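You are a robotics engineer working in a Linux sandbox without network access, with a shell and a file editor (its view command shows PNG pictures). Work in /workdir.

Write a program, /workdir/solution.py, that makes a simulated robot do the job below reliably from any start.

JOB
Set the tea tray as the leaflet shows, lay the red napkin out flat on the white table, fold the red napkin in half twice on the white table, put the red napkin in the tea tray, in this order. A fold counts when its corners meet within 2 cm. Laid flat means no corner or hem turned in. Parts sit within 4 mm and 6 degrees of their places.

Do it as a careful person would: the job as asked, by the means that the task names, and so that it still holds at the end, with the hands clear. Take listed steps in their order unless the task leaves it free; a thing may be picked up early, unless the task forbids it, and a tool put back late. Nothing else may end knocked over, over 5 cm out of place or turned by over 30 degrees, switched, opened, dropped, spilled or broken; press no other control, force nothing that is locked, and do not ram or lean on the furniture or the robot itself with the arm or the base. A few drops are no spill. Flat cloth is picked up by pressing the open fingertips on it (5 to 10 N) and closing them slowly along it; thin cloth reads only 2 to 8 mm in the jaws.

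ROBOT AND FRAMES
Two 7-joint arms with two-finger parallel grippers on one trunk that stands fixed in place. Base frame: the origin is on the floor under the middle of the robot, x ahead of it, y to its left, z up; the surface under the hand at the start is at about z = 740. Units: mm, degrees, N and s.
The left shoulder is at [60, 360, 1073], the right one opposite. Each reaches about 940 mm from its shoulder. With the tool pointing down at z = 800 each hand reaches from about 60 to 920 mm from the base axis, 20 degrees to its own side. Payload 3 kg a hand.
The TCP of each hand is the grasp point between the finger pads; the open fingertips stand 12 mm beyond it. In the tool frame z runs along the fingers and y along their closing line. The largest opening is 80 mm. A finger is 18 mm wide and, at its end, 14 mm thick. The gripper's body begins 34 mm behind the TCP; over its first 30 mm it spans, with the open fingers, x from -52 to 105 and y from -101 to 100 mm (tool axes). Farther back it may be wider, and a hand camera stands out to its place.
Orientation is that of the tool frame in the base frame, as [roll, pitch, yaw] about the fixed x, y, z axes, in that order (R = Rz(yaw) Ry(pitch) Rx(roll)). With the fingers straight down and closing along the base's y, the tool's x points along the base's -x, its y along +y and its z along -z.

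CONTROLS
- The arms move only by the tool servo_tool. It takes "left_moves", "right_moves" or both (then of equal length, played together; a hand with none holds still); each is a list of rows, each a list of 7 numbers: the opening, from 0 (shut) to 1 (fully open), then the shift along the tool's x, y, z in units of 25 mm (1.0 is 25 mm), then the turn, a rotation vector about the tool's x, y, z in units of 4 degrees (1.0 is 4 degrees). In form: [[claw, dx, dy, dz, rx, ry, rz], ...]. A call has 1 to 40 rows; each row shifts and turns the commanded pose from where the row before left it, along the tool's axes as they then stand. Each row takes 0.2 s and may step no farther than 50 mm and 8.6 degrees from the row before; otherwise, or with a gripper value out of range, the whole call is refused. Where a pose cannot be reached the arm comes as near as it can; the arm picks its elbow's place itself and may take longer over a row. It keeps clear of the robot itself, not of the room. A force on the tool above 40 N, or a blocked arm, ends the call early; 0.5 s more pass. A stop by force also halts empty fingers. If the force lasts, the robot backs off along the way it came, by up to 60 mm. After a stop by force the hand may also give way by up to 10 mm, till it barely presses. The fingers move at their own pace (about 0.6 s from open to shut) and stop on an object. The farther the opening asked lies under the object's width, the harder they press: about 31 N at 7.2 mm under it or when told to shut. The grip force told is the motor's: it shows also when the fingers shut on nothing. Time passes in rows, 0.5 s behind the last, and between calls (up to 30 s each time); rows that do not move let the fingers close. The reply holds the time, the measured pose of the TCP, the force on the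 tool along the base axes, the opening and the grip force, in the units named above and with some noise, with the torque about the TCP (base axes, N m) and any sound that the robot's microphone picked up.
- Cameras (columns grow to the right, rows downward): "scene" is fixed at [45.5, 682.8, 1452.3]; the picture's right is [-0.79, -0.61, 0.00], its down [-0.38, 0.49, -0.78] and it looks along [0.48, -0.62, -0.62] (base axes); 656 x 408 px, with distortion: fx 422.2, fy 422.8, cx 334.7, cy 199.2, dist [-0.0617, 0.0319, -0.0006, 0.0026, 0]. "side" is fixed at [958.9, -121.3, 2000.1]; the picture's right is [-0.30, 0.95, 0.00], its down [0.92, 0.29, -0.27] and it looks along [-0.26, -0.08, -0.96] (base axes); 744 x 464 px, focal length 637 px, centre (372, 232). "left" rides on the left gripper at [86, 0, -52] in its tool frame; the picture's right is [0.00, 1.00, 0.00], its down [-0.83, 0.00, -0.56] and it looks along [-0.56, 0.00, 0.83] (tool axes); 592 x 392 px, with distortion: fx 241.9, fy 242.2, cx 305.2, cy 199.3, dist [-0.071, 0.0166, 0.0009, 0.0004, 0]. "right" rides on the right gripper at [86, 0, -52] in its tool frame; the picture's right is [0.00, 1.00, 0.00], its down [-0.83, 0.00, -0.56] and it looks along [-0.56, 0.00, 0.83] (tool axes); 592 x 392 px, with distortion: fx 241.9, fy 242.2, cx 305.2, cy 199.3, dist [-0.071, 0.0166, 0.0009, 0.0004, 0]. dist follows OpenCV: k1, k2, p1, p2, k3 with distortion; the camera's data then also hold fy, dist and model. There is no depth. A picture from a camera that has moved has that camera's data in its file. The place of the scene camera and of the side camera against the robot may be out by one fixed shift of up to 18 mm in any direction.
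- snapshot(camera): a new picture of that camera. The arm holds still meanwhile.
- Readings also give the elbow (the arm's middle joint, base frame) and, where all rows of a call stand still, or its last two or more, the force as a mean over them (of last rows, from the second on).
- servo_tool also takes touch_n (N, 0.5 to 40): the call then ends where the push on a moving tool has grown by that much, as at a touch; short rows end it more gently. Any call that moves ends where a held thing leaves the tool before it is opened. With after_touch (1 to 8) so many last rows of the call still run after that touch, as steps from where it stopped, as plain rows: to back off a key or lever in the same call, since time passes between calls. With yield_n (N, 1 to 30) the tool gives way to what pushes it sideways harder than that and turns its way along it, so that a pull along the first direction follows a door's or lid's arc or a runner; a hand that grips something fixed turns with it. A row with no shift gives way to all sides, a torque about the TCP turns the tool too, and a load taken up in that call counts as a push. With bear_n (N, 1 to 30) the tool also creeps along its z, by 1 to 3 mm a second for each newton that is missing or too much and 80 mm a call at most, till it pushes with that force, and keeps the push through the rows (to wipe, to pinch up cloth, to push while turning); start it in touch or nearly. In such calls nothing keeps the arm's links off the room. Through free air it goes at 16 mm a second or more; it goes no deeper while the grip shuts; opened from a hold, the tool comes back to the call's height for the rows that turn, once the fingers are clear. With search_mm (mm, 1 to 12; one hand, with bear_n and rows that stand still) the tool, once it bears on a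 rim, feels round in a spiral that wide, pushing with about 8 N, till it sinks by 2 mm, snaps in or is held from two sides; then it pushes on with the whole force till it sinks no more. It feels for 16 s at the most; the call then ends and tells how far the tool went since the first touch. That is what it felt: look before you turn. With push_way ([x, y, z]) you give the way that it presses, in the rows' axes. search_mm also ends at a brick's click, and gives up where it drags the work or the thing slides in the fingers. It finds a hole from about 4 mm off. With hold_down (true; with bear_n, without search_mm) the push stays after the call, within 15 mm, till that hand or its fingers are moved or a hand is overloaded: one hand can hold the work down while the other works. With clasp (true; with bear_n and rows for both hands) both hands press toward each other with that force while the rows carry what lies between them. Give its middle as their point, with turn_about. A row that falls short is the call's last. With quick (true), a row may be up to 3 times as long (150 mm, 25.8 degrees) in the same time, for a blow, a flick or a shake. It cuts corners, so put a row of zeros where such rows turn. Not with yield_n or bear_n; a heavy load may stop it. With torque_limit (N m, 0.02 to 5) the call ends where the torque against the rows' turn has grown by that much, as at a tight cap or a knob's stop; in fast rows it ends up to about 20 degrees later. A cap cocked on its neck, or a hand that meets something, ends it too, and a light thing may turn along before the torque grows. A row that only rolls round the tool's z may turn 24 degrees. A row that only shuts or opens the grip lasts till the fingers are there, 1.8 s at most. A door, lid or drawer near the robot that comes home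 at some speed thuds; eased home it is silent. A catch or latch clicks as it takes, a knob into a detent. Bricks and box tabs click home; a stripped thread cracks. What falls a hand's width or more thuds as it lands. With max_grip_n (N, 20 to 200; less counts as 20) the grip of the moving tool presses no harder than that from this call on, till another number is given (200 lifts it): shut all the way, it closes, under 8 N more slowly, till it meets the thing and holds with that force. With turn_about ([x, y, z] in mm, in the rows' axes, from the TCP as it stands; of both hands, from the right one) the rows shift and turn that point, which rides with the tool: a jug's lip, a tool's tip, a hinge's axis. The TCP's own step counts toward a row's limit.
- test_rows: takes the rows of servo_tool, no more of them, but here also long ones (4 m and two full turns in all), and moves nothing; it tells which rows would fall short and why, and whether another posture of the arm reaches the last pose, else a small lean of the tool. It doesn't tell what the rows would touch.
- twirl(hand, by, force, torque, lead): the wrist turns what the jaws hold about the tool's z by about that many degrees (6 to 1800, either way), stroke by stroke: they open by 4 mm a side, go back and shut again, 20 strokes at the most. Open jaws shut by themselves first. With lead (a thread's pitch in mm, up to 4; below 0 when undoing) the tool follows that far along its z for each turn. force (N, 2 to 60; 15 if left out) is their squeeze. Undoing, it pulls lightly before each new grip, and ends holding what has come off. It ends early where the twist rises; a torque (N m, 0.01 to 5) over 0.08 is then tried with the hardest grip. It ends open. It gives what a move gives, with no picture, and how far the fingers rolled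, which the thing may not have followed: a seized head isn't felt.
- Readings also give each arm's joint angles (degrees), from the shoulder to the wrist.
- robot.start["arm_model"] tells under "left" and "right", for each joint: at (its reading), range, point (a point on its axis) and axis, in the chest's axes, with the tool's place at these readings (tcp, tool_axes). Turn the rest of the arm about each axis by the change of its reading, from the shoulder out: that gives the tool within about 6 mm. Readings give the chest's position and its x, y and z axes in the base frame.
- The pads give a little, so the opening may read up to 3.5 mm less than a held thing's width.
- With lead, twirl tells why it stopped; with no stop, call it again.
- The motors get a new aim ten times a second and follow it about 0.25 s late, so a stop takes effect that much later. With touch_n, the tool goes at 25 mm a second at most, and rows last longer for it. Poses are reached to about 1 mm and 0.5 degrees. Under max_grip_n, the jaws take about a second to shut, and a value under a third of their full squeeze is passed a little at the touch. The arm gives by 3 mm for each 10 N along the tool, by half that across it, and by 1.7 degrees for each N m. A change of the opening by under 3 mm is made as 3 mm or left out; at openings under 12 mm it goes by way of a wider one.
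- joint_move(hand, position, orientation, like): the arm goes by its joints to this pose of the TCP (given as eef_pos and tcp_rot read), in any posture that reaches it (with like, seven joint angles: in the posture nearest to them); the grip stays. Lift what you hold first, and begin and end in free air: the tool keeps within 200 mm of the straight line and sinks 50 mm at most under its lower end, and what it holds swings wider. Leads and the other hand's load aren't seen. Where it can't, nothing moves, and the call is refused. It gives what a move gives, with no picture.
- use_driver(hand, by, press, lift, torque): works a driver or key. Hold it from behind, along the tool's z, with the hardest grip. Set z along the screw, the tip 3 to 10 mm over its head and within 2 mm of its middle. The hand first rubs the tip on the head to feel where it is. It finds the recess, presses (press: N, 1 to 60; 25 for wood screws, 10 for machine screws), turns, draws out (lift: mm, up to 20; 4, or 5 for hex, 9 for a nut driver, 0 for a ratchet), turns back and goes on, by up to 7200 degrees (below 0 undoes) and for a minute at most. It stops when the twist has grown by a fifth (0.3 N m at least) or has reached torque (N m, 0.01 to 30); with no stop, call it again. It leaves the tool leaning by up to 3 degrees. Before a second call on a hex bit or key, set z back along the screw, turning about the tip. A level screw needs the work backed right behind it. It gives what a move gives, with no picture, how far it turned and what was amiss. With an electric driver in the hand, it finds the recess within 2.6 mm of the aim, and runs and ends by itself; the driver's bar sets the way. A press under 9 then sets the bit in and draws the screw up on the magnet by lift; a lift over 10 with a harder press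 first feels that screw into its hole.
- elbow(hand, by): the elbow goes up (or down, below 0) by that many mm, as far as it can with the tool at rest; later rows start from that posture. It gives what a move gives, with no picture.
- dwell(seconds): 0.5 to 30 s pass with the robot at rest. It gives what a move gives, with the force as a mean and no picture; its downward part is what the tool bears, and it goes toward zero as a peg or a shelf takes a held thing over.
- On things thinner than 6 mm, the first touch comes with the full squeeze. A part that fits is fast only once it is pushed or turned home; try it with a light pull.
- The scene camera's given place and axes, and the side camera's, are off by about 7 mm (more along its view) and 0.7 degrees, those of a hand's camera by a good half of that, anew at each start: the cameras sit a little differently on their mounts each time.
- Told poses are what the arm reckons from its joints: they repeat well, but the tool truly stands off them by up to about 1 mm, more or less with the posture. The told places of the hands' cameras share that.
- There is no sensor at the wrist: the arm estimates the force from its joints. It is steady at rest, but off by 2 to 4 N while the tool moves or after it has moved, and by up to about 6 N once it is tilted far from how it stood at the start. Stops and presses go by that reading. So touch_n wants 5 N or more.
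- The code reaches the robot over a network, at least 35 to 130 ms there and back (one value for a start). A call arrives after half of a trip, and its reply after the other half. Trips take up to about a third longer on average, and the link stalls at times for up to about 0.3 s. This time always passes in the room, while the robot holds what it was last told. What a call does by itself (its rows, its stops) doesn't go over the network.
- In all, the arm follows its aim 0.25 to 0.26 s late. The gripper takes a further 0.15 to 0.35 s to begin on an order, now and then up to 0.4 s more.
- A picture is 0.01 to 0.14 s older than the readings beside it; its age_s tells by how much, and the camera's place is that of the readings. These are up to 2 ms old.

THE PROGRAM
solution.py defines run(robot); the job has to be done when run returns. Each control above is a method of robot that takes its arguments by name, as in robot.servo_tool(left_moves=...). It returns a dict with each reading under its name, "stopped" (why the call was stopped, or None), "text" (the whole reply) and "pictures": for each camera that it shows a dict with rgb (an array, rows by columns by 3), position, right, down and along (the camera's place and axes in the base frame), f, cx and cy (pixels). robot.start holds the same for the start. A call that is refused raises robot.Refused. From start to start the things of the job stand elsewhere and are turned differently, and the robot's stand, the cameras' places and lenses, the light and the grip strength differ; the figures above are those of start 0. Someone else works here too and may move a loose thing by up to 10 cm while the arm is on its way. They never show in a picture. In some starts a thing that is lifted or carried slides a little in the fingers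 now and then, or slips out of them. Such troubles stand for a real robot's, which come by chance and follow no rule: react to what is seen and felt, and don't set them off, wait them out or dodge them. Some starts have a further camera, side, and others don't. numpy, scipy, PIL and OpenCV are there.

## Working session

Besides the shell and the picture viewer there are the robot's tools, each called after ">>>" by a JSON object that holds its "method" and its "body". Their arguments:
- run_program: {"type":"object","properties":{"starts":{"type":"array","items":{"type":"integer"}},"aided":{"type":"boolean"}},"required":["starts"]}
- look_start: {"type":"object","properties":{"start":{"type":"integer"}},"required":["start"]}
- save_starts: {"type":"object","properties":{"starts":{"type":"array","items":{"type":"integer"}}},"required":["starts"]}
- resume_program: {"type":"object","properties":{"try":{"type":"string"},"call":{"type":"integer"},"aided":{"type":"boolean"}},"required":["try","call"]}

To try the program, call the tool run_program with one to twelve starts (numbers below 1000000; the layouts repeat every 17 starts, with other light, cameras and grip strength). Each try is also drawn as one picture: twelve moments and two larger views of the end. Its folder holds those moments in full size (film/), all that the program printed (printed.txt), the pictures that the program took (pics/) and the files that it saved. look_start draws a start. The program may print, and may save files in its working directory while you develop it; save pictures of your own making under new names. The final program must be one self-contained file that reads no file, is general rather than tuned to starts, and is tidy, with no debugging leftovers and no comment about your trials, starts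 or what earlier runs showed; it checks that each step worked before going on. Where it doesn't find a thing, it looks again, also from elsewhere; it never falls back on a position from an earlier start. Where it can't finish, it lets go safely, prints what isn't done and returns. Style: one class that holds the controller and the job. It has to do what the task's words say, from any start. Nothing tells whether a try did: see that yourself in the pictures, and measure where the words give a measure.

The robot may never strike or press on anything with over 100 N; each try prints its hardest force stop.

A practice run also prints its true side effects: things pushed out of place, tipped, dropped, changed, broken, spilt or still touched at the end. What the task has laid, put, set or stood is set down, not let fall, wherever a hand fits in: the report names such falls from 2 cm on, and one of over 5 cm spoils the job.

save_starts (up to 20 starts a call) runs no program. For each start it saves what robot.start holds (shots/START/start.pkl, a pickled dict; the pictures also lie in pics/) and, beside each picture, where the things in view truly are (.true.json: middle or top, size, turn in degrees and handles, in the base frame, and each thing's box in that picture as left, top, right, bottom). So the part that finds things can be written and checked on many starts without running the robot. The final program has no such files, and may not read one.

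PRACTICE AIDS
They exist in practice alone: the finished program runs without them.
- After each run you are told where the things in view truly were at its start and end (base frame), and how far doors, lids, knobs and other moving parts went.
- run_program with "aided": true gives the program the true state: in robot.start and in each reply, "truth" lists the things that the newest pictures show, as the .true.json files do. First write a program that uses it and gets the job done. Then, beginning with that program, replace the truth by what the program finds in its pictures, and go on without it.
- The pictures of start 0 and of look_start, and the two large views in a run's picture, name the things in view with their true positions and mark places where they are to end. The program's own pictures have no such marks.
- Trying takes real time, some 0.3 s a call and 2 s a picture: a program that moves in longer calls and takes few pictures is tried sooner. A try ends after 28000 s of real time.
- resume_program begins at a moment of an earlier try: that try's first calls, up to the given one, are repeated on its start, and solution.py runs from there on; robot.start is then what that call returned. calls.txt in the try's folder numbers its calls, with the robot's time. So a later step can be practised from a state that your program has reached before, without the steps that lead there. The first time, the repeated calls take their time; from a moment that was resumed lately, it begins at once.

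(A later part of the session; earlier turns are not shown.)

View /workdir/v/a.png

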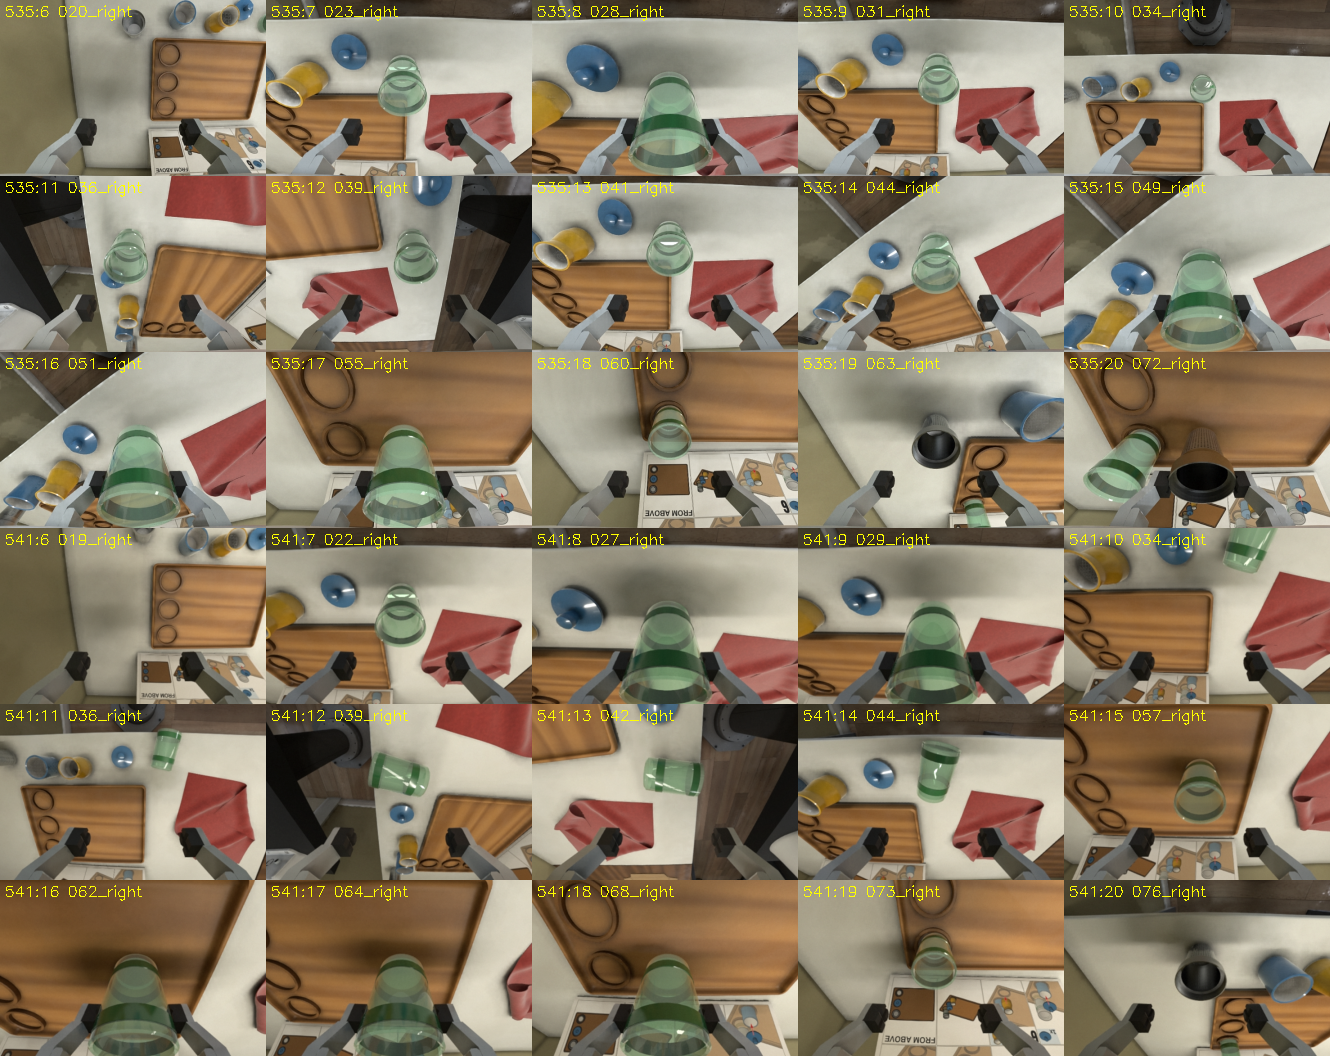

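>>> {"method": "run_program", "body": {"starts": [546,547,548,549,550,551,552,553,554,555,556,557]}}

```text
start 546: the program ran to its end; ended at 549 s after 270 calls; force stops 0; side effects: none; picture: runs/132_start546/film.png
truly, at the start (base frame, mm): tea glass middle [459.0, -109.0, 784.0], turned 72.0 degrees; tea infuser middle [479.0, -538.0, 776.0], turned -97.0 degrees; sugar pot middle [464.0, -427.0, 768.0], turned -91.0 degrees; sugar pot lid middle [456.0, -192.0, 756.0], turned 86.0 degrees; milk jug middle [457.0, -340.0, 774.0], turned -67.0 degrees; red napkin middle [684.0, 133.0, 744.0], its own corners [[712.0, 90.0, 741.0], [843.0, 268.0, 741.0], [643.0, 113.0, 741.0], [520.0, 8.0, 741.0]], 71% lying open; white table top [725.0, -217.0, 740.0], turned 90.0 degrees; tea tray top [675.0, -262.0, 747.0], turned -90.0 degrees; tea tray middle [675.0, -310.0, 750.0], turned -90.0 degrees
truly, at the end (base frame, mm): tea glass middle [761.0, -440.0, 791.0], turned 72.0 degrees; tea infuser middle [761.0, -439.0, 811.0], turned -97.0 degrees; sugar pot middle [674.0, -439.0, 775.0], turned -137.0 degrees; sugar pot lid middle [674.0, -438.0, 811.0], turned 86.0 degrees; milk jug middle [588.0, -439.0, 781.0], turned -67.0 degrees; red napkin middle [659.0, -244.0, 750.0], its own corners [[589.0, -162.0, 748.0], [592.0, -164.0, 750.0], [595.0, -173.0, 755.0], [592.0, -170.0, 748.0]], 26% lying open; white table top [725.0, -217.0, 740.0], turned 90.0 degrees; tea tray top [675.0, -262.0, 747.0], turned -90.0 degrees; pizza box right back ear middle [481.0, 690.0, 741.0], turned to 0.0 degrees (shut 90.0, open 0.0); pizza box right lid wing middle [490.0, 559.0, 741.0], turned to 0.0 degrees (shut 90.0, open 0.0); pizza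 box right side middle [481.0, 822.0, 741.0], turned to 0.0 degrees (shut 90.0, open 0.0); pizza box back wall middle [608.0, 690.0, 741.0], turned to -0.0 degrees (shut 90.0, open 0.0); pizza box lid middle [608.0, 563.0, 741.0], turned to 0.0 degrees (shut 90.0, open 0.0); pizza box middle [608.0, 822.0, 741.0], turned -180.0 degrees; pizza box lid flap middle [608.0, 440.0, 741.0], turned to 0.0 degrees (shut 90.0, open 0.0); tea tray middle [675.0, -310.0, 750.0], turned -90.0 degrees
truly, parts that move: pizza box right back ear turns from 90 (shut) to 0 (open) degrees: 0 at the start, 0 to 0 on the way, 0 at the end; pizza box right lid wing turns from 90 (shut) to 0 (open) degrees: 0 at the start, 0 to 0 on the way, 0 at the end; pizza box right side turns from 90 (shut) to 0 (open) degrees: 0 at the start, 0 to 0 on the way, 0 at the end; pizza box back wall turns from 90 (shut) to 0 (open) degrees: -0 at the start, -0 to -0 on the way, -0 at the end; pizza box lid turns from 90 (shut) to 0 (open) degrees: 0 at the start, 0 to 0 on the way, 0 at the end; pizza box lid flap turns from 90 (shut) to 0 (open) degrees: 0 at the start, 0 to 0 on the way, 0 at the end; pizza box left lid wing turns from 90 (shut) to 0 (open) degrees: 0 at the start, 0 to 0 on the way, 0 at the end
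The tray is set, and the napkin lies folded in it.

start 547: the program ran to its end; ended at 520 s after 253 calls; force stops 0; side effects: none; picture: runs/132_start547/film.png
truly, at the start (base frame, mm): tea glass middle [481.0, -28.0, 784.0], turned -146.0 degrees; tea infuser middle [570.0, -508.0, 776.0], turned 27.0 degrees; sugar pot middle [539.0, -332.0, 768.0], turned 103.0 degrees; sugar pot lid middle [539.0, -120.0, 756.0], turned -78.0 degrees; milk jug middle [511.0, -244.0, 774.0], turned 112.0 degrees; red napkin middle [669.0, 195.0, 744.0], its own corners [[701.0, 156.0, 741.0], [819.0, 341.0, 741.0], [630.0, 172.0, 741.0], [514.0, 59.0, 741.0]], 71% lying open; white table top [775.0, -167.0, 740.0], turned 90.0 degrees; tea tray top [725.0, -212.0, 747.0], turned -90.0 degrees; tea tray middle [725.0, -260.0, 750.0], turned -90.0 degrees
truly, at the end (base frame, mm): tea glass middle [811.0, -389.0, 791.0], turned -146.0 degrees; tea infuser middle [811.0, -389.0, 811.0], turned 28.0 degrees; sugar pot middle [724.0, -389.0, 775.0], turned 43.0 degrees; sugar pot lid middle [724.0, -389.0, 811.0], turned -18.0 degrees; milk jug middle [638.0, -390.0, 781.0], turned 113.0 degrees; red napkin middle [712.0, -193.0, 750.0], its own corners [[640.0, -116.0, 749.0], [640.0, -115.0, 750.0], [640.0, -123.0, 752.0], [642.0, -121.0, 748.0]], 26% lying open; white table top [775.0, -167.0, 740.0], turned 90.0 degrees; tea tray top [725.0, -212.0, 747.0], turned -90.0 degrees; pizza box right lid wing middle [541.0, 609.0, 741.0], turned to 0.0 degrees (shut 90.0, open 0.0); pizza box right back ear middle [531.0, 740.0, 741.0], turned to 0.0 degrees (shut 90.0, open 0.0); pizza box right side middle [531.0, 872.0, 741.0], turned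 to 0.0 degrees (shut 90.0, open 0.0); pizza box lid middle [658.0, 612.0, 741.0], turned to 0.0 degrees (shut 90.0, open 0.0); pizza box back wall middle [658.0, 739.0, 741.0], turned to -0.0 degrees (shut 90.0, open 0.0); pizza box lid flap middle [658.0, 490.0, 741.0], turned to 0.0 degrees (shut 90.0, open 0.0)
truly, parts that move: pizza box right lid wing turns from 90 (shut) to 0 (open) degrees: 0 at the start, 0 to 0 on the way, 0 at the end; pizza box right back ear turns from 90 (shut) to 0 (open) degrees: 0 at the start, 0 to 0 on the way, 0 at the end; pizza box right side turns from 90 (shut) to 0 (open) degrees: 0 at the start, 0 to 0 on the way, 0 at the end; pizza box lid turns from 90 (shut) to 0 (open) degrees: 0 at the start, 0 to 0 on the way, 0 at the end; pizza box back wall turns from 90 (shut) to 0 (open) degrees: -0 at the start, -0 to -0 on the way, -0 at the end; pizza box lid flap turns from 90 (shut) to 0 (open) degrees: 0 at the start, 0 to 0 on the way, 0 at the end; pizza box left lid wing turns from 90 (shut) to 0 (open) degrees: 0 at the start, 0 to 0 on the way, 0 at the end; pizza box left back ear turns from 90 (shut) to 0 (open) degrees: 0 at the start, 0 to 0 on the way, 0 at the end
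The tray is set, and the napkin lies folded in it.

start 548: the program ran to its end; ended at 542 s after 271 calls; force stops 0; side effects: none; picture: runs/132_start548/film.png
truly, at the start (base frame, mm): tea glass middle [372.0, -89.0, 784.0], turned 69.0 degrees; tea infuser middle [379.0, -534.0, 776.0], turned -179.0 degrees; sugar pot middle [490.0, -608.0, 768.0], turned -135.0 degrees; sugar pot lid middle [388.0, -200.0, 756.0], turned 163.0 degrees; milk jug middle [329.0, -315.0, 774.0], turned 27.0 degrees; red napkin middle [588.0, 85.0, 744.0], its own corners [[623.0, 48.0, 741.0], [724.0, 243.0, 741.0], [551.0, 58.0, 741.0], [447.0, -65.0, 741.0]], 70% lying open; white table top [625.0, -217.0, 740.0], turned 90.0 degrees; tea tray top [575.0, -262.0, 747.0], turned -90.0 degrees; tea tray middle [575.0, -310.0, 750.0], turned -90.0 degrees
truly, at the end (base frame, mm): tea glass middle [661.0, -438.0, 791.0], turned 70.0 degrees; tea infuser middle [661.0, -438.0, 811.0], turned -180.0 degrees; sugar pot middle [575.0, -438.0, 775.0], turned -135.0 degrees; sugar pot lid middle [574.0, -438.0, 811.0], turned -122.0 degrees; milk jug middle [489.0, -439.0, 781.0], turned 27.0 degrees; red napkin middle [559.0, -246.0, 750.0], its own corners [[492.0, -163.0, 749.0], [491.0, -163.0, 749.0], [491.0, -172.0, 756.0], [497.0, -171.0, 748.0]], 26% lying open; white table top [625.0, -217.0, 740.0], turned 90.0 degrees; tea tray top [575.0, -262.0, 747.0], turned -90.0 degrees; pizza box right lid wing middle [390.0, 559.0, 741.0], turned to 0.0 degrees (shut 90.0, open 0.0); pizza box back wall middle [508.0, 690.0, 741.0], turned to -0.0 degrees (shut 90.0, open 0.0); pizza box lid middle [508.0, 563.0, 741.0], turned to 0.0 degrees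 (shut 90.0, open 0.0); tea tray middle [575.0, -310.0, 750.0], turned -90.0 degrees; pizza box lid flap middle [508.0, 440.0, 741.0], turned to 0.0 degrees (shut 90.0, open 0.0); pizza box left back ear middle [635.0, 690.0, 741.0], turned to 0.0 degrees (shut 90.0, open 0.0); pizza box left lid wing middle [625.0, 559.0, 741.0], turned to 0.0 degrees (shut 90.0, open 0.0); pizza box left side middle [635.0, 822.0, 741.0], turned to 0.0 degrees (shut 90.0, open 0.0)
truly, parts that move: pizza box right lid wing turns from 90 (shut) to 0 (open) degrees: 0 at the start, 0 to 0 on the way, 0 at the end; pizza box back wall turns from 90 (shut) to 0 (open) degrees: -0 at the start, -0 to -0 on the way, -0 at the end; pizza box lid turns from 90 (shut) to 0 (open) degrees: 0 at the start, 0 to 0 on the way, 0 at the end; pizza box lid flap turns from 90 (shut) to 0 (open) degrees: 0 at the start, 0 to 0 on the way, 0 at the end; pizza box left back ear turns from 90 (shut) to 0 (open) degrees: 0 at the start, 0 to 0 on the way, 0 at the end; pizza box left lid wing turns from 90 (shut) to 0 (open) degrees: 0 at the start, 0 to 0 on the way, 0 at the end; pizza box left side turns from 90 (shut) to 0 (open) degrees: 0 at the start, 0 to 0 on the way, 0 at the end
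The tray is set, and the napkin lies folded in it.

start 549: the program ran to its end; ended at 667 s after 313 calls; force stops 0; side effects: none; picture: runs/132_start549/film.png
truly, at the start (base frame, mm): tea glass middle [466.0, -47.0, 784.0], turned -137.0 degrees; tea infuser middle [492.0, -501.0, 776.0], turned -153.0 degrees; sugar pot middle [471.0, -364.0, 768.0], turned -169.0 degrees; sugar pot lid middle [452.0, -154.0, 756.0], turned -41.0 degrees; milk jug middle [461.0, -252.0, 774.0], turned 153.0 degrees; red napkin middle [624.0, 192.0, 744.0], its own corners [[663.0, 162.0, 741.0], [733.0, 370.0, 741.0], [591.0, 160.0, 741.0], [507.0, 21.0, 741.0]], 71% lying open; white table top [725.0, -167.0, 740.0], turned 90.0 degrees; tea tray top [675.0, -212.0, 747.0], turned -90.0 degrees; tea tray middle [675.0, -260.0, 750.0], turned -90.0 degrees; pizza box lid flap middle [608.0, 490.0, 741.0], turned to 0.0 degrees (shut 90.0, open 0.0)
truly, at the end (base frame, mm): tea glass middle [762.0, -390.0, 791.0], turned -137.0 degrees; tea infuser middle [761.0, -390.0, 811.0], turned -152.0 degrees; sugar pot middle [676.0, -390.0, 775.0], turned 146.0 degrees; sugar pot lid middle [675.0, -390.0, 811.0], turned 34.0 degrees; milk jug middle [589.0, -389.0, 781.0], turned 153.0 degrees; red napkin middle [660.0, -192.0, 750.0], its own corners [[587.0, -115.0, 749.0], [590.0, -111.0, 749.0], [590.0, -117.0, 751.0], [589.0, -121.0, 748.0]], 27% lying open; white table top [725.0, -167.0, 740.0], turned 90.0 degrees; tea tray top [675.0, -212.0, 747.0], turned -90.0 degrees; pizza box right lid wing middle [490.0, 609.0, 741.0], turned to 0.0 degrees (shut 90.0, open 0.0); pizza box lid middle [608.0, 613.0, 741.0], turned to 0.0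 degrees (shut 90.0, open 0.0); pizza box back wall middle [608.0, 740.0, 741.0], turned to -0.0 degrees (shut 90.0, open 0.0); pizza box lid flap middle [608.0, 490.0, 741.0], turned to 0.0 degrees (shut 90.0, open 0.0)
truly, parts that move: pizza box lid flap turns from 90 (shut) to 0 (open) degrees: 0 at the start, 0 to 0 on the way, 0 at the end; pizza box right lid wing turns from 90 (shut) to 0 (open) degrees: 0 at the start, 0 to 0 on the way, 0 at the end; pizza box lid turns from 90 (shut) to 0 (open) degrees: 0 at the start, 0 to 0 on the way, 0 at the end; pizza box back wall turns from 90 (shut) to 0 (open) degrees: -0 at the start, -0 to -0 on the way, -0 at the end; pizza box right back ear turns from 90 (shut) to 0 (open) degrees: 0 at the start, 0 to 0 on the way, 0 at the end; pizza box right side turns from 90 (shut) to 0 (open) degrees: 0 at the start, 0 to 0 on the way, 0 at the end; pizza box left lid wing turns from 90 (shut) to 0 (open) degrees: 0 at the start, 0 to 0 on the way, 0 at the end
The tray is set, and the napkin lies folded in it.

start 550: the program ran to its end; ended at 537 s after 267 calls; force stops 0; side effects: none; picture: runs/132_start550/film.png
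truly, at the start (base frame, mm): tea glass middle [416.0, 10.0, 784.0], turned 124.0 degrees; tea infuser middle [437.0, -465.0, 776.0], turned 53.0 degrees; sugar pot middle [416.0, -356.0, 768.0], turned 29.0 degrees; sugar pot lid middle [424.0, -104.0, 756.0], turned 105.0 degrees; milk jug middle [437.0, -193.0, 774.0], turned 101.0 degrees; red napkin middle [546.0, 213.0, 744.0], its own corners [[584.0, 180.0, 741.0], [671.0, 381.0, 741.0], [512.0, 184.0, 741.0], [416.0, 53.0, 741.0]], 70% lying open; white table top [675.0, -117.0, 740.0], turned 90.0 degrees; tea tray top [625.0, -162.0, 747.0], turned -90.0 degrees; tea tray middle [625.0, -210.0, 750.0], turned -90.0 degrees; leaflet middle [891.0, -251.0, 873.0], turned -87.0 degrees
truly, at the end (base frame, mm): tea glass middle [711.0, -338.0, 791.0], turned 124.0 degrees; tea infuser middle [710.0, -337.0, 811.0], turned 51.0 degrees; sugar pot middle [625.0, -338.0, 775.0], turned 29.0 degrees; sugar pot lid middle [625.0, -337.0, 811.0], turned 104.0 degrees; milk jug middle [539.0, -338.0, 781.0], turned 102.0 degrees; red napkin middle [608.0, -143.0, 750.0], its own corners [[538.0, -60.0, 748.0], [541.0, -61.0, 749.0], [541.0, -70.0, 754.0], [544.0, -69.0, 748.0]], 26% lying open; white table top [675.0, -117.0, 740.0], turned 90.0 degrees; tea tray top [625.0, -162.0, 747.0], turned -90.0 degrees; pizza box right lid wing middle [441.0, 659.0, 741.0], turned to 0.0 degrees (shut 90.0, open 0.0); pizza box right back ear middle [431.0, 790.0, 741.0], turned to 0.0 degrees (shut 90.0, open 0.0); pizza box lid middle [558.0, 662.0, 741.0], turned to 0.0 degrees (shut 90.0, open 0.0); pizza box lid flap middle [558.0, 540.0, 741.0], turned to 0.0 degrees (shut 90.0, open 0.0); pizza box back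 wall middle [558.0, 789.0, 741.0], turned to -0.0 degrees (shut 90.0, open 0.0); pizza box left lid wing middle [675.0, 659.0, 741.0], turned to 0.0 degrees (shut 90.0, open 0.0); pizza box right side middle [431.0, 922.0, 741.0], turned to 0.0 degrees (shut 90.0, open 0.0)
truly, parts that move: pizza box right lid wing turns from 90 (shut) to 0 (open) degrees: 0 at the start, 0 to 0 on the way, 0 at the end; pizza box right back ear turns from 90 (shut) to 0 (open) degrees: 0 at the start, 0 to 0 on the way, 0 at the end; pizza box lid turns from 90 (shut) to 0 (open) degrees: 0 at the start, 0 to 0 on the way, 0 at the end; pizza box lid flap turns from 90 (shut) to 0 (open) degrees: 0 at the start, 0 to 0 on the way, 0 at the end; pizza box back wall turns from 90 (shut) to 0 (open) degrees: -0 at the start, -0 to -0 on the way, -0 at the end; pizza box right side turns from 90 (shut) to 0 (open) degrees: 0 at the start, 0 to 0 on the way, 0 at the end; pizza box left lid wing turns from 90 (shut) to 0 (open) degrees: 0 at the start, 0 to 0 on the way, 0 at the end
The tray is set, and the napkin lies folded in it.

start 551: the program ran to its end; ended at 596 s after 292 calls; force stops 0; side effects: none; picture: runs/132_start551/film.png
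truly, at the start (base frame, mm): tea glass middle [322.0, 116.0, 784.0], turned -125.0 degrees; tea infuser middle [422.0, -413.0, 776.0], turned 170.0 degrees; sugar pot middle [342.0, -216.0, 768.0], turned 89.0 degrees; sugar pot lid middle [290.0, 19.0, 756.0], turned -133.0 degrees; milk jug middle [325.0, -80.0, 774.0], turned 97.0 degrees; red napkin middle [442.0, 328.0, 744.0], its own corners [[479.0, 292.0, 741.0], [579.0, 487.0, 741.0], [405.0, 302.0, 741.0], [301.0, 179.0, 741.0]], 70% lying open; white table top [575.0, -17.0, 740.0], turned 90.0 degrees; tea tray top [525.0, -62.0, 747.0], turned -90.0 degrees; tea tray middle [525.0, -110.0, 750.0], turned -90.0 degrees; leaflet middle [782.0, -232.0, 873.0], turned -88.0 degrees
truly, at the end (base frame, mm): tea glass middle [612.0, -239.0, 791.0], turned -126.0 degrees; tea infuser middle [611.0, -239.0, 811.0], turned 175.0 degrees; sugar pot middle [526.0, -240.0, 775.0], turned -1.0 degrees; sugar pot lid middle [525.0, -240.0, 811.0], turned -87.0 degrees; milk jug middle [438.0, -239.0, 781.0], turned 98.0 degrees; red napkin middle [512.0, -41.0, 750.0], its own corners [[441.0, 39.0, 748.0], [443.0, 40.0, 749.0], [446.0, 33.0, 754.0], [444.0, 31.0, 748.0]], 27% lying open; white table top [575.0, -17.0, 740.0], turned 90.0 degrees; tea tray top [525.0, -62.0, 747.0], turned -90.0 degrees; pizza box lid flap middle [458.0, 640.0, 741.0], turned to 0.0 degrees (shut 90.0, open 0.0); pizza box right lid wing middle [340.0, 759.0, 741.0], turned to 0.0 degrees (shut 90.0, open 0.0); pizza box lid middle [458.0, 763.0, 741.0], turned to 0.0 degrees (shut 90.0, open 0.0); pizza box left lid wing middle [575.0, 759.0, 741.0], turned to 0.0 degrees (shut 90.0, open 0.0); pizza box back wall middle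 [458.0, 890.0, 741.0], turned to -0.0 degrees (shut 90.0, open 0.0); pizza box right back ear middle [331.0, 890.0, 741.0], turned to 0.0 degrees (shut 90.0, open 0.0); pizza box left back ear middle [585.0, 890.0, 741.0], turned to 0.0 degrees (shut 90.0, open 0.0)
truly, parts that move: pizza box lid flap turns from 90 (shut) to 0 (open) degrees: 0 at the start, 0 to 0 on the way, 0 at the end; pizza box right lid wing turns from 90 (shut) to 0 (open) degrees: 0 at the start, 0 to 0 on the way, 0 at the end; pizza box lid turns from 90 (shut) to 0 (open) degrees: 0 at the start, 0 to 0 on the way, 0 at the end; pizza box left lid wing turns from 90 (shut) to 0 (open) degrees: 0 at the start, 0 to 0 on the way, 0 at the end; pizza box back wall turns from 90 (shut) to 0 (open) degrees: -0 at the start, -0 to -0 on the way, -0 at the end; pizza box right back ear turns from 90 (shut) to 0 (open) degrees: 0 at the start, 0 to 0 on the way, 0 at the end; pizza box left back ear turns from 90 (shut) to 0 (open) degrees: 0 at the start, 0 to 0 on the way, 0 at the end
The tray is set, and the napkin lies folded in it.

start 552: the program ran to its end; ended at 531 s after 268 calls; force stops 0; side effects: none; picture: runs/132_start552/film.png
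truly, at the start (base frame, mm): tea glass middle [434.0, -35.0, 784.0], turned 114.0 degrees; tea infuser middle [467.0, -451.0, 776.0], turned 146.0 degrees; sugar pot middle [435.0, -319.0, 768.0], turned 94.0 degrees; sugar pot lid middle [401.0, -123.0, 756.0], turned 77.0 degrees; milk jug middle [443.0, -208.0, 774.0], turned -90.0 degrees; red napkin middle [637.0, 171.0, 744.0], its own corners [[671.0, 133.0, 741.0], [777.0, 326.0, 741.0], [600.0, 146.0, 741.0], [492.0, 25.0, 741.0]], 70% lying open; white table top [675.0, -117.0, 740.0], turned 90.0 degrees; tea tray top [625.0, -162.0, 747.0], turned -90.0 degrees; tea tray middle [625.0, -210.0, 750.0], turned -90.0 degrees
truly, at the end (base frame, mm): tea glass middle [710.0, -338.0, 791.0], turned 114.0 degrees; tea infuser middle [711.0, -338.0, 811.0], turned 146.0 degrees; sugar pot middle [626.0, -339.0, 775.0], turned 64.0 degrees; sugar pot lid middle [624.0, -339.0, 811.0], turned 123.0 degrees; milk jug middle [539.0, -339.0, 781.0], turned -90.0 degrees; red napkin middle [608.0, -143.0, 750.0], its own corners [[539.0, -63.0, 749.0], [541.0, -61.0, 749.0], [544.0, -72.0, 753.0], [541.0, -68.0, 748.0]], 26% lying open; white table top [675.0, -117.0, 740.0], turned 90.0 degrees; tea tray top [625.0, -162.0, 747.0], turned -90.0 degrees; pizza box right lid wing middle [441.0, 659.0, 741.0], turned to 0.0 degrees (shut 90.0, open 0.0); pizza box lid middle [558.0, 662.0, 741.0], turned to 0.0 degrees (shut 90.0, open 0.0); pizza box lid flap middle [558.0, 540.0, 741.0], turned to 0.0 degrees (shut 90.0, open 0.0); pizza box back wall middle [558.0, 789.0, 741.0], turned to -0.0 degrees (shut 90.0, open 0.0); pizza box left lid wing middle [675.0, 659.0, 741.0], turned to 0.0 degrees (shut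 90.0, open 0.0)
truly, parts that move: pizza box right lid wing turns from 90 (shut) to 0 (open) degrees: 0 at the start, 0 to 0 on the way, 0 at the end; pizza box lid turns from 90 (shut) to 0 (open) degrees: 0 at the start, 0 to 0 on the way, 0 at the end; pizza box lid flap turns from 90 (shut) to 0 (open) degrees: 0 at the start, 0 to 0 on the way, 0 at the end; pizza box left lid wing turns from 90 (shut) to 0 (open) degrees: 0 at the start, 0 to 0 on the way, 0 at the end; pizza box back wall turns from 90 (shut) to 0 (open) degrees: -0 at the start, -0 to -0 on the way, -0 at the end; pizza box left back ear turns from 90 (shut) to 0 (open) degrees: 0 at the start, 0 to 0 on the way, 0 at the end
The tray is set, and the napkin lies folded in it.

start 553: the program ran to its end; ended at 136 s after 71 calls; force stops 0; side effects: tea infuser on the floor; picture: runs/132_start553/film.png
truly, at the start (base frame, mm): tea glass middle [511.0, -114.0, 784.0], turned -93.0 degrees; tea infuser middle [504.0, -401.0, 776.0], turned 177.0 degrees; sugar pot middle [654.0, -578.0, 768.0], turned -51.0 degrees; sugar pot lid middle [539.0, -194.0, 756.0], turned 80.0 degrees; milk jug middle [540.0, -300.0, 774.0], turned 167.0 degrees; red napkin middle [666.0, 147.0, 744.0], its own corners [[705.0, 116.0, 741.0], [780.0, 321.0, 741.0], [633.0, 116.0, 741.0], [545.0, -21.0, 741.0]], 70% lying open; white table top [775.0, -217.0, 740.0], turned 90.0 degrees; tea tray top [725.0, -262.0, 747.0], turned -90.0 degrees; tea tray middle [725.0, -310.0, 750.0], turned -90.0 degrees
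truly, at the end (base frame, mm): tea glass middle [812.0, -439.0, 791.0], turned -93.0 degrees; tea infuser middle [718.0, -131.0, 25.0], turned -33.0 degrees; sugar pot middle [654.0, -578.0, 768.0], turned -51.0 degrees; sugar pot lid middle [539.0, -194.0, 756.0], turned 80.0 degrees; milk jug middle [540.0, -300.0, 774.0], turned 167.0 degrees; red napkin middle [666.0, 147.0, 744.0], its own corners [[705.0, 116.0, 741.0], [780.0, 321.0, 741.0], [633.0, 116.0, 741.0], [545.0, -21.0, 741.0]], 70% lying open; white table top [775.0, -217.0, 740.0], turned 90.0 degrees; tea tray top [725.0, -262.0, 747.0], turned -90.0 degrees; pizza box right back ear middle [531.0, 690.0, 741.0], turned to 0.0 degrees (shut 90.0, open 0.0); pizza box right lid wing middle [541.0, 559.0, 741.0], turned to 0.0 degrees (shut 90.0, open 0.0); pizza box back wall middle [658.0, 689.0, 741.0], turned to -0.0 degrees (shut 90.0, open 0.0); pizza box lid middle [658.0, 562.0, 741.0], turned to 0.0 degrees (shut 90.0, open 0.0)
truly, parts that move: pizza box right back ear turns from 90 (shut) to 0 (open) degrees: 0 at the start, 0 to 0 on the way, 0 at the end; pizza box right lid wing turns from 90 (shut) to 0 (open) degrees: 0 at the start, 0 to 0 on the way, 0 at the end; pizza box back wall turns from 90 (shut) to 0 (open) degrees: -0 at the start, -0 to -0 on the way, -0 at the end; pizza box lid turns from 90 (shut) to 0 (open) degrees: 0 at the start, 0 to 0 on the way, 0 at the end
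Not done: set the tea tray, lay the napkin flat, fold it once, fold it again, put it in the tray, check the tea set; the tea infuser cannot be found.

start 554: the program ran to its end; ended at 621 s after 299 calls; force stops 0; side effects: none; picture: runs/132_start554/film.png
truly, at the start (base frame, mm): tea glass middle [419.0, 82.0, 784.0], turned -104.0 degrees; tea infuser middle [539.0, -454.0, 776.0], turned 56.0 degrees; sugar pot middle [481.0, -341.0, 768.0], turned 2.0 degrees; sugar pot lid middle [477.0, -38.0, 756.0], turned 53.0 degrees; milk jug middle [488.0, -256.0, 774.0], turned -174.0 degrees; red napkin middle [611.0, 226.0, 744.0], its own corners [[643.0, 188.0, 741.0], [757.0, 375.0, 741.0], [572.0, 202.0, 741.0], [460.0, 85.0, 741.0]], 72% lying open; white table top [725.0, -117.0, 740.0], turned 90.0 degrees; tea tray top [675.0, -162.0, 747.0], turned -90.0 degrees; tea tray middle [675.0, -210.0, 750.0], turned -90.0 degrees; leaflet middle [944.0, -244.0, 873.0], turned -89.0 degrees
truly, at the end (base frame, mm): tea glass middle [761.0, -340.0, 791.0], turned -104.0 degrees; tea infuser middle [761.0, -340.0, 811.0], turned 57.0 degrees; sugar pot middle [675.0, -340.0, 775.0], turned -43.0 degrees; sugar pot lid middle [674.0, -340.0, 811.0], turned 54.0 degrees; milk jug middle [589.0, -339.0, 781.0], turned -175.0 degrees; red napkin middle [657.0, -149.0, 750.0], its own corners [[589.0, -67.0, 749.0], [590.0, -65.0, 749.0], [593.0, -74.0, 753.0], [593.0, -70.0, 748.0]], 27% lying open; white table top [725.0, -117.0, 740.0], turned 90.0 degrees; tea tray top [675.0, -162.0, 747.0], turned -90.0 degrees; pizza box right lid wing middle [491.0, 659.0, 741.0], turned to 0.0 degrees (shut 90.0, open 0.0); pizza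 box lid middle [608.0, 662.0, 741.0], turned to 0.0 degrees (shut 90.0, open 0.0); pizza box lid flap middle [608.0, 540.0, 741.0], turned to 0.0 degrees (shut 90.0, open 0.0)
truly, parts that move: pizza box right lid wing turns from 90 (shut) to 0 (open) degrees: 0 at the start, 0 to 0 on the way, 0 at the end; pizza box lid turns from 90 (shut) to 0 (open) degrees: 0 at the start, 0 to 0 on the way, 0 at the end; pizza box lid flap turns from 90 (shut) to 0 (open) degrees: 0 at the start, 0 to 0 on the way, 0 at the end; pizza box back wall turns from 90 (shut) to 0 (open) degrees: -0 at the start, -0 to -0 on the way, -0 at the end; pizza box left lid wing turns from 90 (shut) to 0 (open) degrees: 0 at the start, 0 to 0 on the way, 0 at the end
The tray is set, and the napkin lies folded in it.

start 555: the program ran to its end; ended at 559 s after 267 calls; force stops 0; side effects: none; picture: runs/132_start555/film.png
truly, at the start (base frame, mm): tea glass middle [480.0, 73.0, 784.0], turned 149.0 degrees; tea infuser middle [482.0, -365.0, 776.0], turned 76.0 degrees; sugar pot middle [462.0, -239.0, 768.0], turned 86.0 degrees; sugar pot lid middle [483.0, -22.0, 756.0], turned 60.0 degrees; milk jug middle [468.0, -133.0, 774.0], turned -178.0 degrees; red napkin middle [622.0, 289.0, 744.0], its own corners [[662.0, 258.0, 741.0], [736.0, 464.0, 741.0], [589.0, 257.0, 741.0], [503.0, 120.0, 741.0]], 71% lying open; white table top [725.0, -67.0, 740.0], turned 90.0 degrees; tea tray top [675.0, -112.0, 747.0], turned -90.0 degrees; tea tray middle [675.0, -160.0, 750.0], turned -90.0 degrees; pizza box lid flap middle [608.0, 590.0, 741.0], turned to 0.0 degrees (shut 90.0, open 0.0)
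truly, at the end (base frame, mm): tea glass middle [761.0, -289.0, 791.0], turned 149.0 degrees; tea infuser middle [760.0, -288.0, 811.0], turned 82.0 degrees; sugar pot middle [673.0, -290.0, 775.0], turned 55.0 degrees; sugar pot lid middle [673.0, -289.0, 811.0], turned 150.0 degrees; milk jug middle [589.0, -289.0, 781.0], turned -179.0 degrees; red napkin middle [659.0, -95.0, 750.0], its own corners [[586.0, -20.0, 749.0], [589.0, -15.0, 749.0], [591.0, -23.0, 752.0], [588.0, -24.0, 748.0]], 26% lying open; white table top [725.0, -67.0, 740.0], turned 90.0 degrees; tea tray top [675.0, -112.0, 747.0], turned -90.0 degrees; pizza box right lid wing middle [490.0, 709.0, 741.0], turned to 0.0 degrees (shut 90.0, open 0.0); pizza box right back ear middle [481.0, 840.0, 741.0], turned to 0.0 degrees (shut 90.0, open 0.0); pizza box lid flap middle [608.0, 590.0, 741.0], turned to 0.0 degrees (shut 90.0, open 0.0); pizza box lid middle [608.0, 713.0, 741.0], turned to 0.0 degrees (shut 90.0, open 0.0); pizza box back wall middle [608.0, 840.0, 741.0], turned to -0.0 degrees (shut 90.0, open 0.0)
truly, parts that move: pizza box lid flap turns from 90 (shut) to 0 (open) degrees: 0 at the start, 0 to 0 on the way, 0 at the end; pizza box right lid wing turns from 90 (shut) to 0 (open) degrees: 0 at the start, 0 to 0 on the way, 0 at the end; pizza box right back ear turns from 90 (shut) to 0 (open) degrees: 0 at the start, 0 to 0 on the way, 0 at the end; pizza box lid turns from 90 (shut) to 0 (open) degrees: 0 at the start, 0 to 0 on the way, 0 at the end; pizza box back wall turns from 90 (shut) to 0 (open) degrees: -0 at the start, -0 to -0 on the way, -0 at the end; pizza box left lid wing turns from 90 (shut) to 0 (open) degrees: 0 at the start, 0 to 0 on the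 way, 0 at the end; pizza box left back ear turns from 90 (shut) to 0 (open) degrees: 0 at the start, 0 to 0 on the way, 0 at the end
The tray is set, and the napkin lies folded in it.

start 556: the program ran to its end; ended at 554 s after 273 calls; force stops 0; side effects: none; picture: runs/132_start556/film.png
truly, at the start (base frame, mm): tea glass middle [501.0, -24.0, 784.0], turned 87.0 degrees; tea infuser middle [470.0, -502.0, 776.0], turned -30.0 degrees; sugar pot middle [420.0, -335.0, 768.0], turned 45.0 degrees; sugar pot lid middle [414.0, -101.0, 756.0], turned 109.0 degrees; milk jug middle [423.0, -228.0, 774.0], turned 96.0 degrees; red napkin middle [651.0, 157.0, 744.0], its own corners [[678.0, 115.0, 741.0], [816.0, 285.0, 741.0], [609.0, 139.0, 741.0], [481.0, 39.0, 741.0]], 70% lying open; white table top [675.0, -167.0, 740.0], turned 90.0 degrees; tea tray top [625.0, -212.0, 747.0], turned -90.0 degrees; tea tray middle [625.0, -260.0, 750.0], turned -90.0 degrees
truly, at the end (base frame, mm): tea glass middle [710.0, -391.0, 791.0], turned 76.0 degrees; tea infuser middle [710.0, -391.0, 811.0], turned -33.0 degrees; sugar pot middle [624.0, -389.0, 775.0], turned 15.0 degrees; sugar pot lid middle [623.0, -389.0, 811.0], turned 154.0 degrees; milk jug middle [537.0, -390.0, 781.0], turned 97.0 degrees; red napkin middle [611.0, -191.0, 750.0], its own corners [[538.0, -111.0, 748.0], [541.0, -112.0, 749.0], [544.0, -121.0, 753.0], [543.0, -120.0, 748.0]], 27% lying open; white table top [675.0, -167.0, 740.0], turned 90.0 degrees; tea tray top [625.0, -212.0, 747.0], turned -90.0 degrees; pizza box right lid wing middle [440.0, 609.0, 741.0], turned to 0.0 degrees (shut 90.0, open 0.0); pizza box lid middle [558.0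, 613.0, 741.0], turned to 0.0 degrees (shut 90.0, open 0.0); pizza box back wall middle [558.0, 740.0, 741.0], turned to -0.0 degrees (shut 90.0, open 0.0); pizza box lid flap middle [558.0, 490.0, 741.0], turned to 0.0 degrees (shut 90.0, open 0.0); pizza box left lid wing middle [675.0, 609.0, 741.0], turned to 0.0 degrees (shut 90.0, open 0.0); tea tray middle [625.0, -260.0, 750.0], turned -90.0 degrees; pizza box left back ear middle [685.0, 740.0, 741.0], turned to 0.0 degrees (shut 90.0, open 0.0)
truly, parts that move: pizza box right lid wing turns from 90 (shut) to 0 (open) degrees: 0 at the start, 0 to 0 on the way, 0 at the end; pizza box lid turns from 90 (shut) to 0 (open) degrees: 0 at the start, 0 to 0 on the way, 0 at the end; pizza box back wall turns from 90 (shut) to 0 (open) degrees: -0 at the start, -0 to -0 on the way, -0 at the end; pizza box lid flap turns from 90 (shut) to 0 (open) degrees: 0 at the start, 0 to 0 on the way, 0 at the end; pizza box left lid wing turns from 90 (shut) to 0 (open) degrees: 0 at the start, 0 to 0 on the way, 0 at the end; pizza box left back ear turns from 90 (shut) to 0 (open) degrees: 0 at the start, 0 to 0 on the way, 0 at the end
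The tray is set, and the napkin lies folded in it.

start 557: the program ran to its end; ended at 555 s after 280 calls; force stops 0; side effects: none; picture: runs/132_start557/film.png
truly, at the start (base frame, mm): tea glass middle [483.0, 23.0, 784.0], turned 166.0 degrees; tea infuser middle [520.0, -437.0, 776.0], turned -164.0 degrees; sugar pot middle [536.0, -322.0, 768.0], turned 90.0 degrees; sugar pot lid middle [519.0, -148.0, 756.0], turned 93.0 degrees; milk jug middle [498.0, -230.0, 774.0], turned 91.0 degrees; red napkin middle [716.0, 169.0, 744.0], its own corners [[741.0, 126.0, 741.0], [888.0, 288.0, 741.0], [674.0, 153.0, 741.0], [541.0, 59.0, 741.0]], 71% lying open; white table top [775.0, -167.0, 740.0], turned 90.0 degrees; tea tray top [725.0, -212.0, 747.0], turned -90.0 degrees; tea tray middle [725.0, -260.0, 750.0], turned -90.0 degrees; leaflet middle [982.0, -254.0, 873.0], turned -89.0 degrees
truly, at the end (base frame, mm): tea glass middle [814.0, -391.0, 791.0], turned 167.0 degrees; tea infuser middle [815.0, -391.0, 811.0], turned -164.0 degrees; sugar pot middle [725.0, -390.0, 775.0], turned 30.0 degrees; sugar pot lid middle [725.0, -390.0, 811.0], turned 49.0 degrees; milk jug middle [639.0, -390.0, 781.0], turned 90.0 degrees; red napkin middle [712.0, -193.0, 750.0], its own corners [[637.0, -118.0, 749.0], [639.0, -116.0, 749.0], [640.0, -126.0, 754.0], [641.0, -123.0, 748.0]], 26% lying open; white table top [775.0, -167.0, 740.0], turned 90.0 degrees; tea tray top [725.0, -212.0, 747.0], turned -90.0 degrees; pizza box right lid wing middle [540.0, 609.0, 741.0], turned to 0.0 degrees (shut 90.0, open 0.0); pizza box right back ear middle [531.0, 740.0, 741.0], turned to 0.0 degrees (shut 90.0, open 0.0);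 pizza box right side middle [530.0, 872.0, 741.0], turned to 0.0 degrees (shut 90.0, open 0.0); pizza box lid middle [658.0, 613.0, 741.0], turned to 0.0 degrees (shut 90.0, open 0.0); pizza box back wall middle [658.0, 740.0, 741.0], turned to -0.0 degrees (shut 90.0, open 0.0); pizza box lid flap middle [658.0, 490.0, 741.0], turned to 0.0 degrees (shut 90.0, open 0.0)
truly, parts that move: pizza box right lid wing turns from 90 (shut) to 0 (open) degrees: 0 at the start, 0 to 0 on the way, 0 at the end; pizza box right back ear turns from 90 (shut) to 0 (open) degrees: 0 at the start, 0 to 0 on the way, 0 at the end; pizza box right side turns from 90 (shut) to 0 (open) degrees: 0 at the start, 0 to 0 on the way, 0 at the end; pizza box lid turns from 90 (shut) to 0 (open) degrees: 0 at the start, 0 to 0 on the way, 0 at the end; pizza box back wall turns from 90 (shut) to 0 (open) degrees: -0 at the start, -0 to -0 on the way, -0 at the end; pizza box lid flap turns from 90 (shut) to 0 (open) degrees: 0 at the start, 0 to 0 on the way, 0 at the end; pizza box left lid wing turns from 90 (shut) to 0 (open) degrees: 0 at the start, 0 to 0 on the way, 0 at the end
The tray is set, and the napkin lies folded in it.
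```

```bash
cd /workdir; cmp solution.py dev/clean_v5.py && echo same; ls runs/132_start553; cat runs/132_start553/printed.txt; cat runs/132_start553/calls.txt | head -120
```

```text
same
calls.txt
film
film.png
pics
printed.txt
solution.py
Not done: set the tea tray, lay the napkin flat, fold it once, fold it again, put it in the tray, check the tea set; the tea infuser cannot be found.
1 1.0 s servo_tool
2 4.1 s joint_move
3 6.1 s servo_tool
4 6.3 s snapshot
5 9.2 s servo_tool
6 9.3 s snapshot
7 11.9 s servo_tool
8 12.0 s snapshot
9 15.4 s servo_tool
10 15.5 s snapshot
11 18.9 s servo_tool
12 19.0 s snapshot
13 21.3 s servo_tool
14 21.4 s snapshot
15 24.7 s servo_tool
16 24.8 s snapshot
17 30.1 s servo_tool
18 30.2 s snapshot
19 31.6 s servo_tool
20 34.5 s servo_tool
21 36.0 s servo_tool
22 36.1 s snapshot
23 38.0 s servo_tool
24 38.1 s snapshot
25 38.9 s servo_tool
26 44.6 s servo_tool
27 44.6 s snapshot
28 48.0 s servo_tool
29 50.8 s servo_tool
30 53.8 s servo_tool
31 53.9 s snapshot
32 57.0 s servo_tool
33 57.1 s snapshot
34 58.6 s servo_tool
35 60.7 s servo_tool
36 62.6 s servo_tool
37 64.3 s servo_tool
38 67.7 s servo_tool
39 67.8 s snapshot
40 69.8 s servo_tool
41 69.9 s snapshot
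42 72.4 s servo_tool
43 72.5 s snapshot
44 76.2 s servo_tool
45 76.3 s snapshot
46 79.8 s servo_tool
47 79.9 s snapshot
48 85.3 s servo_tool
49 85.5 s snapshot
50 88.7 s servo_tool
51 88.8 s snapshot
52 96.2 s servo_tool
53 96.3 s snapshot
54 99.4 s servo_tool
55 99.5 s snapshot
56 102.6 s servo_tool
57 102.7 s snapshot
58 107.8 s servo_tool
59 107.8 s snapshot
60 111.5 s servo_tool
61 111.6 s snapshot
62 117.0 s servo_tool
63 117.1 s snapshot
64 120.3 s servo_tool
65 120.4 s snapshot
66 127.3 s servo_tool
67 127.4 s snapshot
68 130.4 s servo_tool
69 130.5 s snapshot
70 132.9 s servo_tool
71 136.2 s joint_move
```

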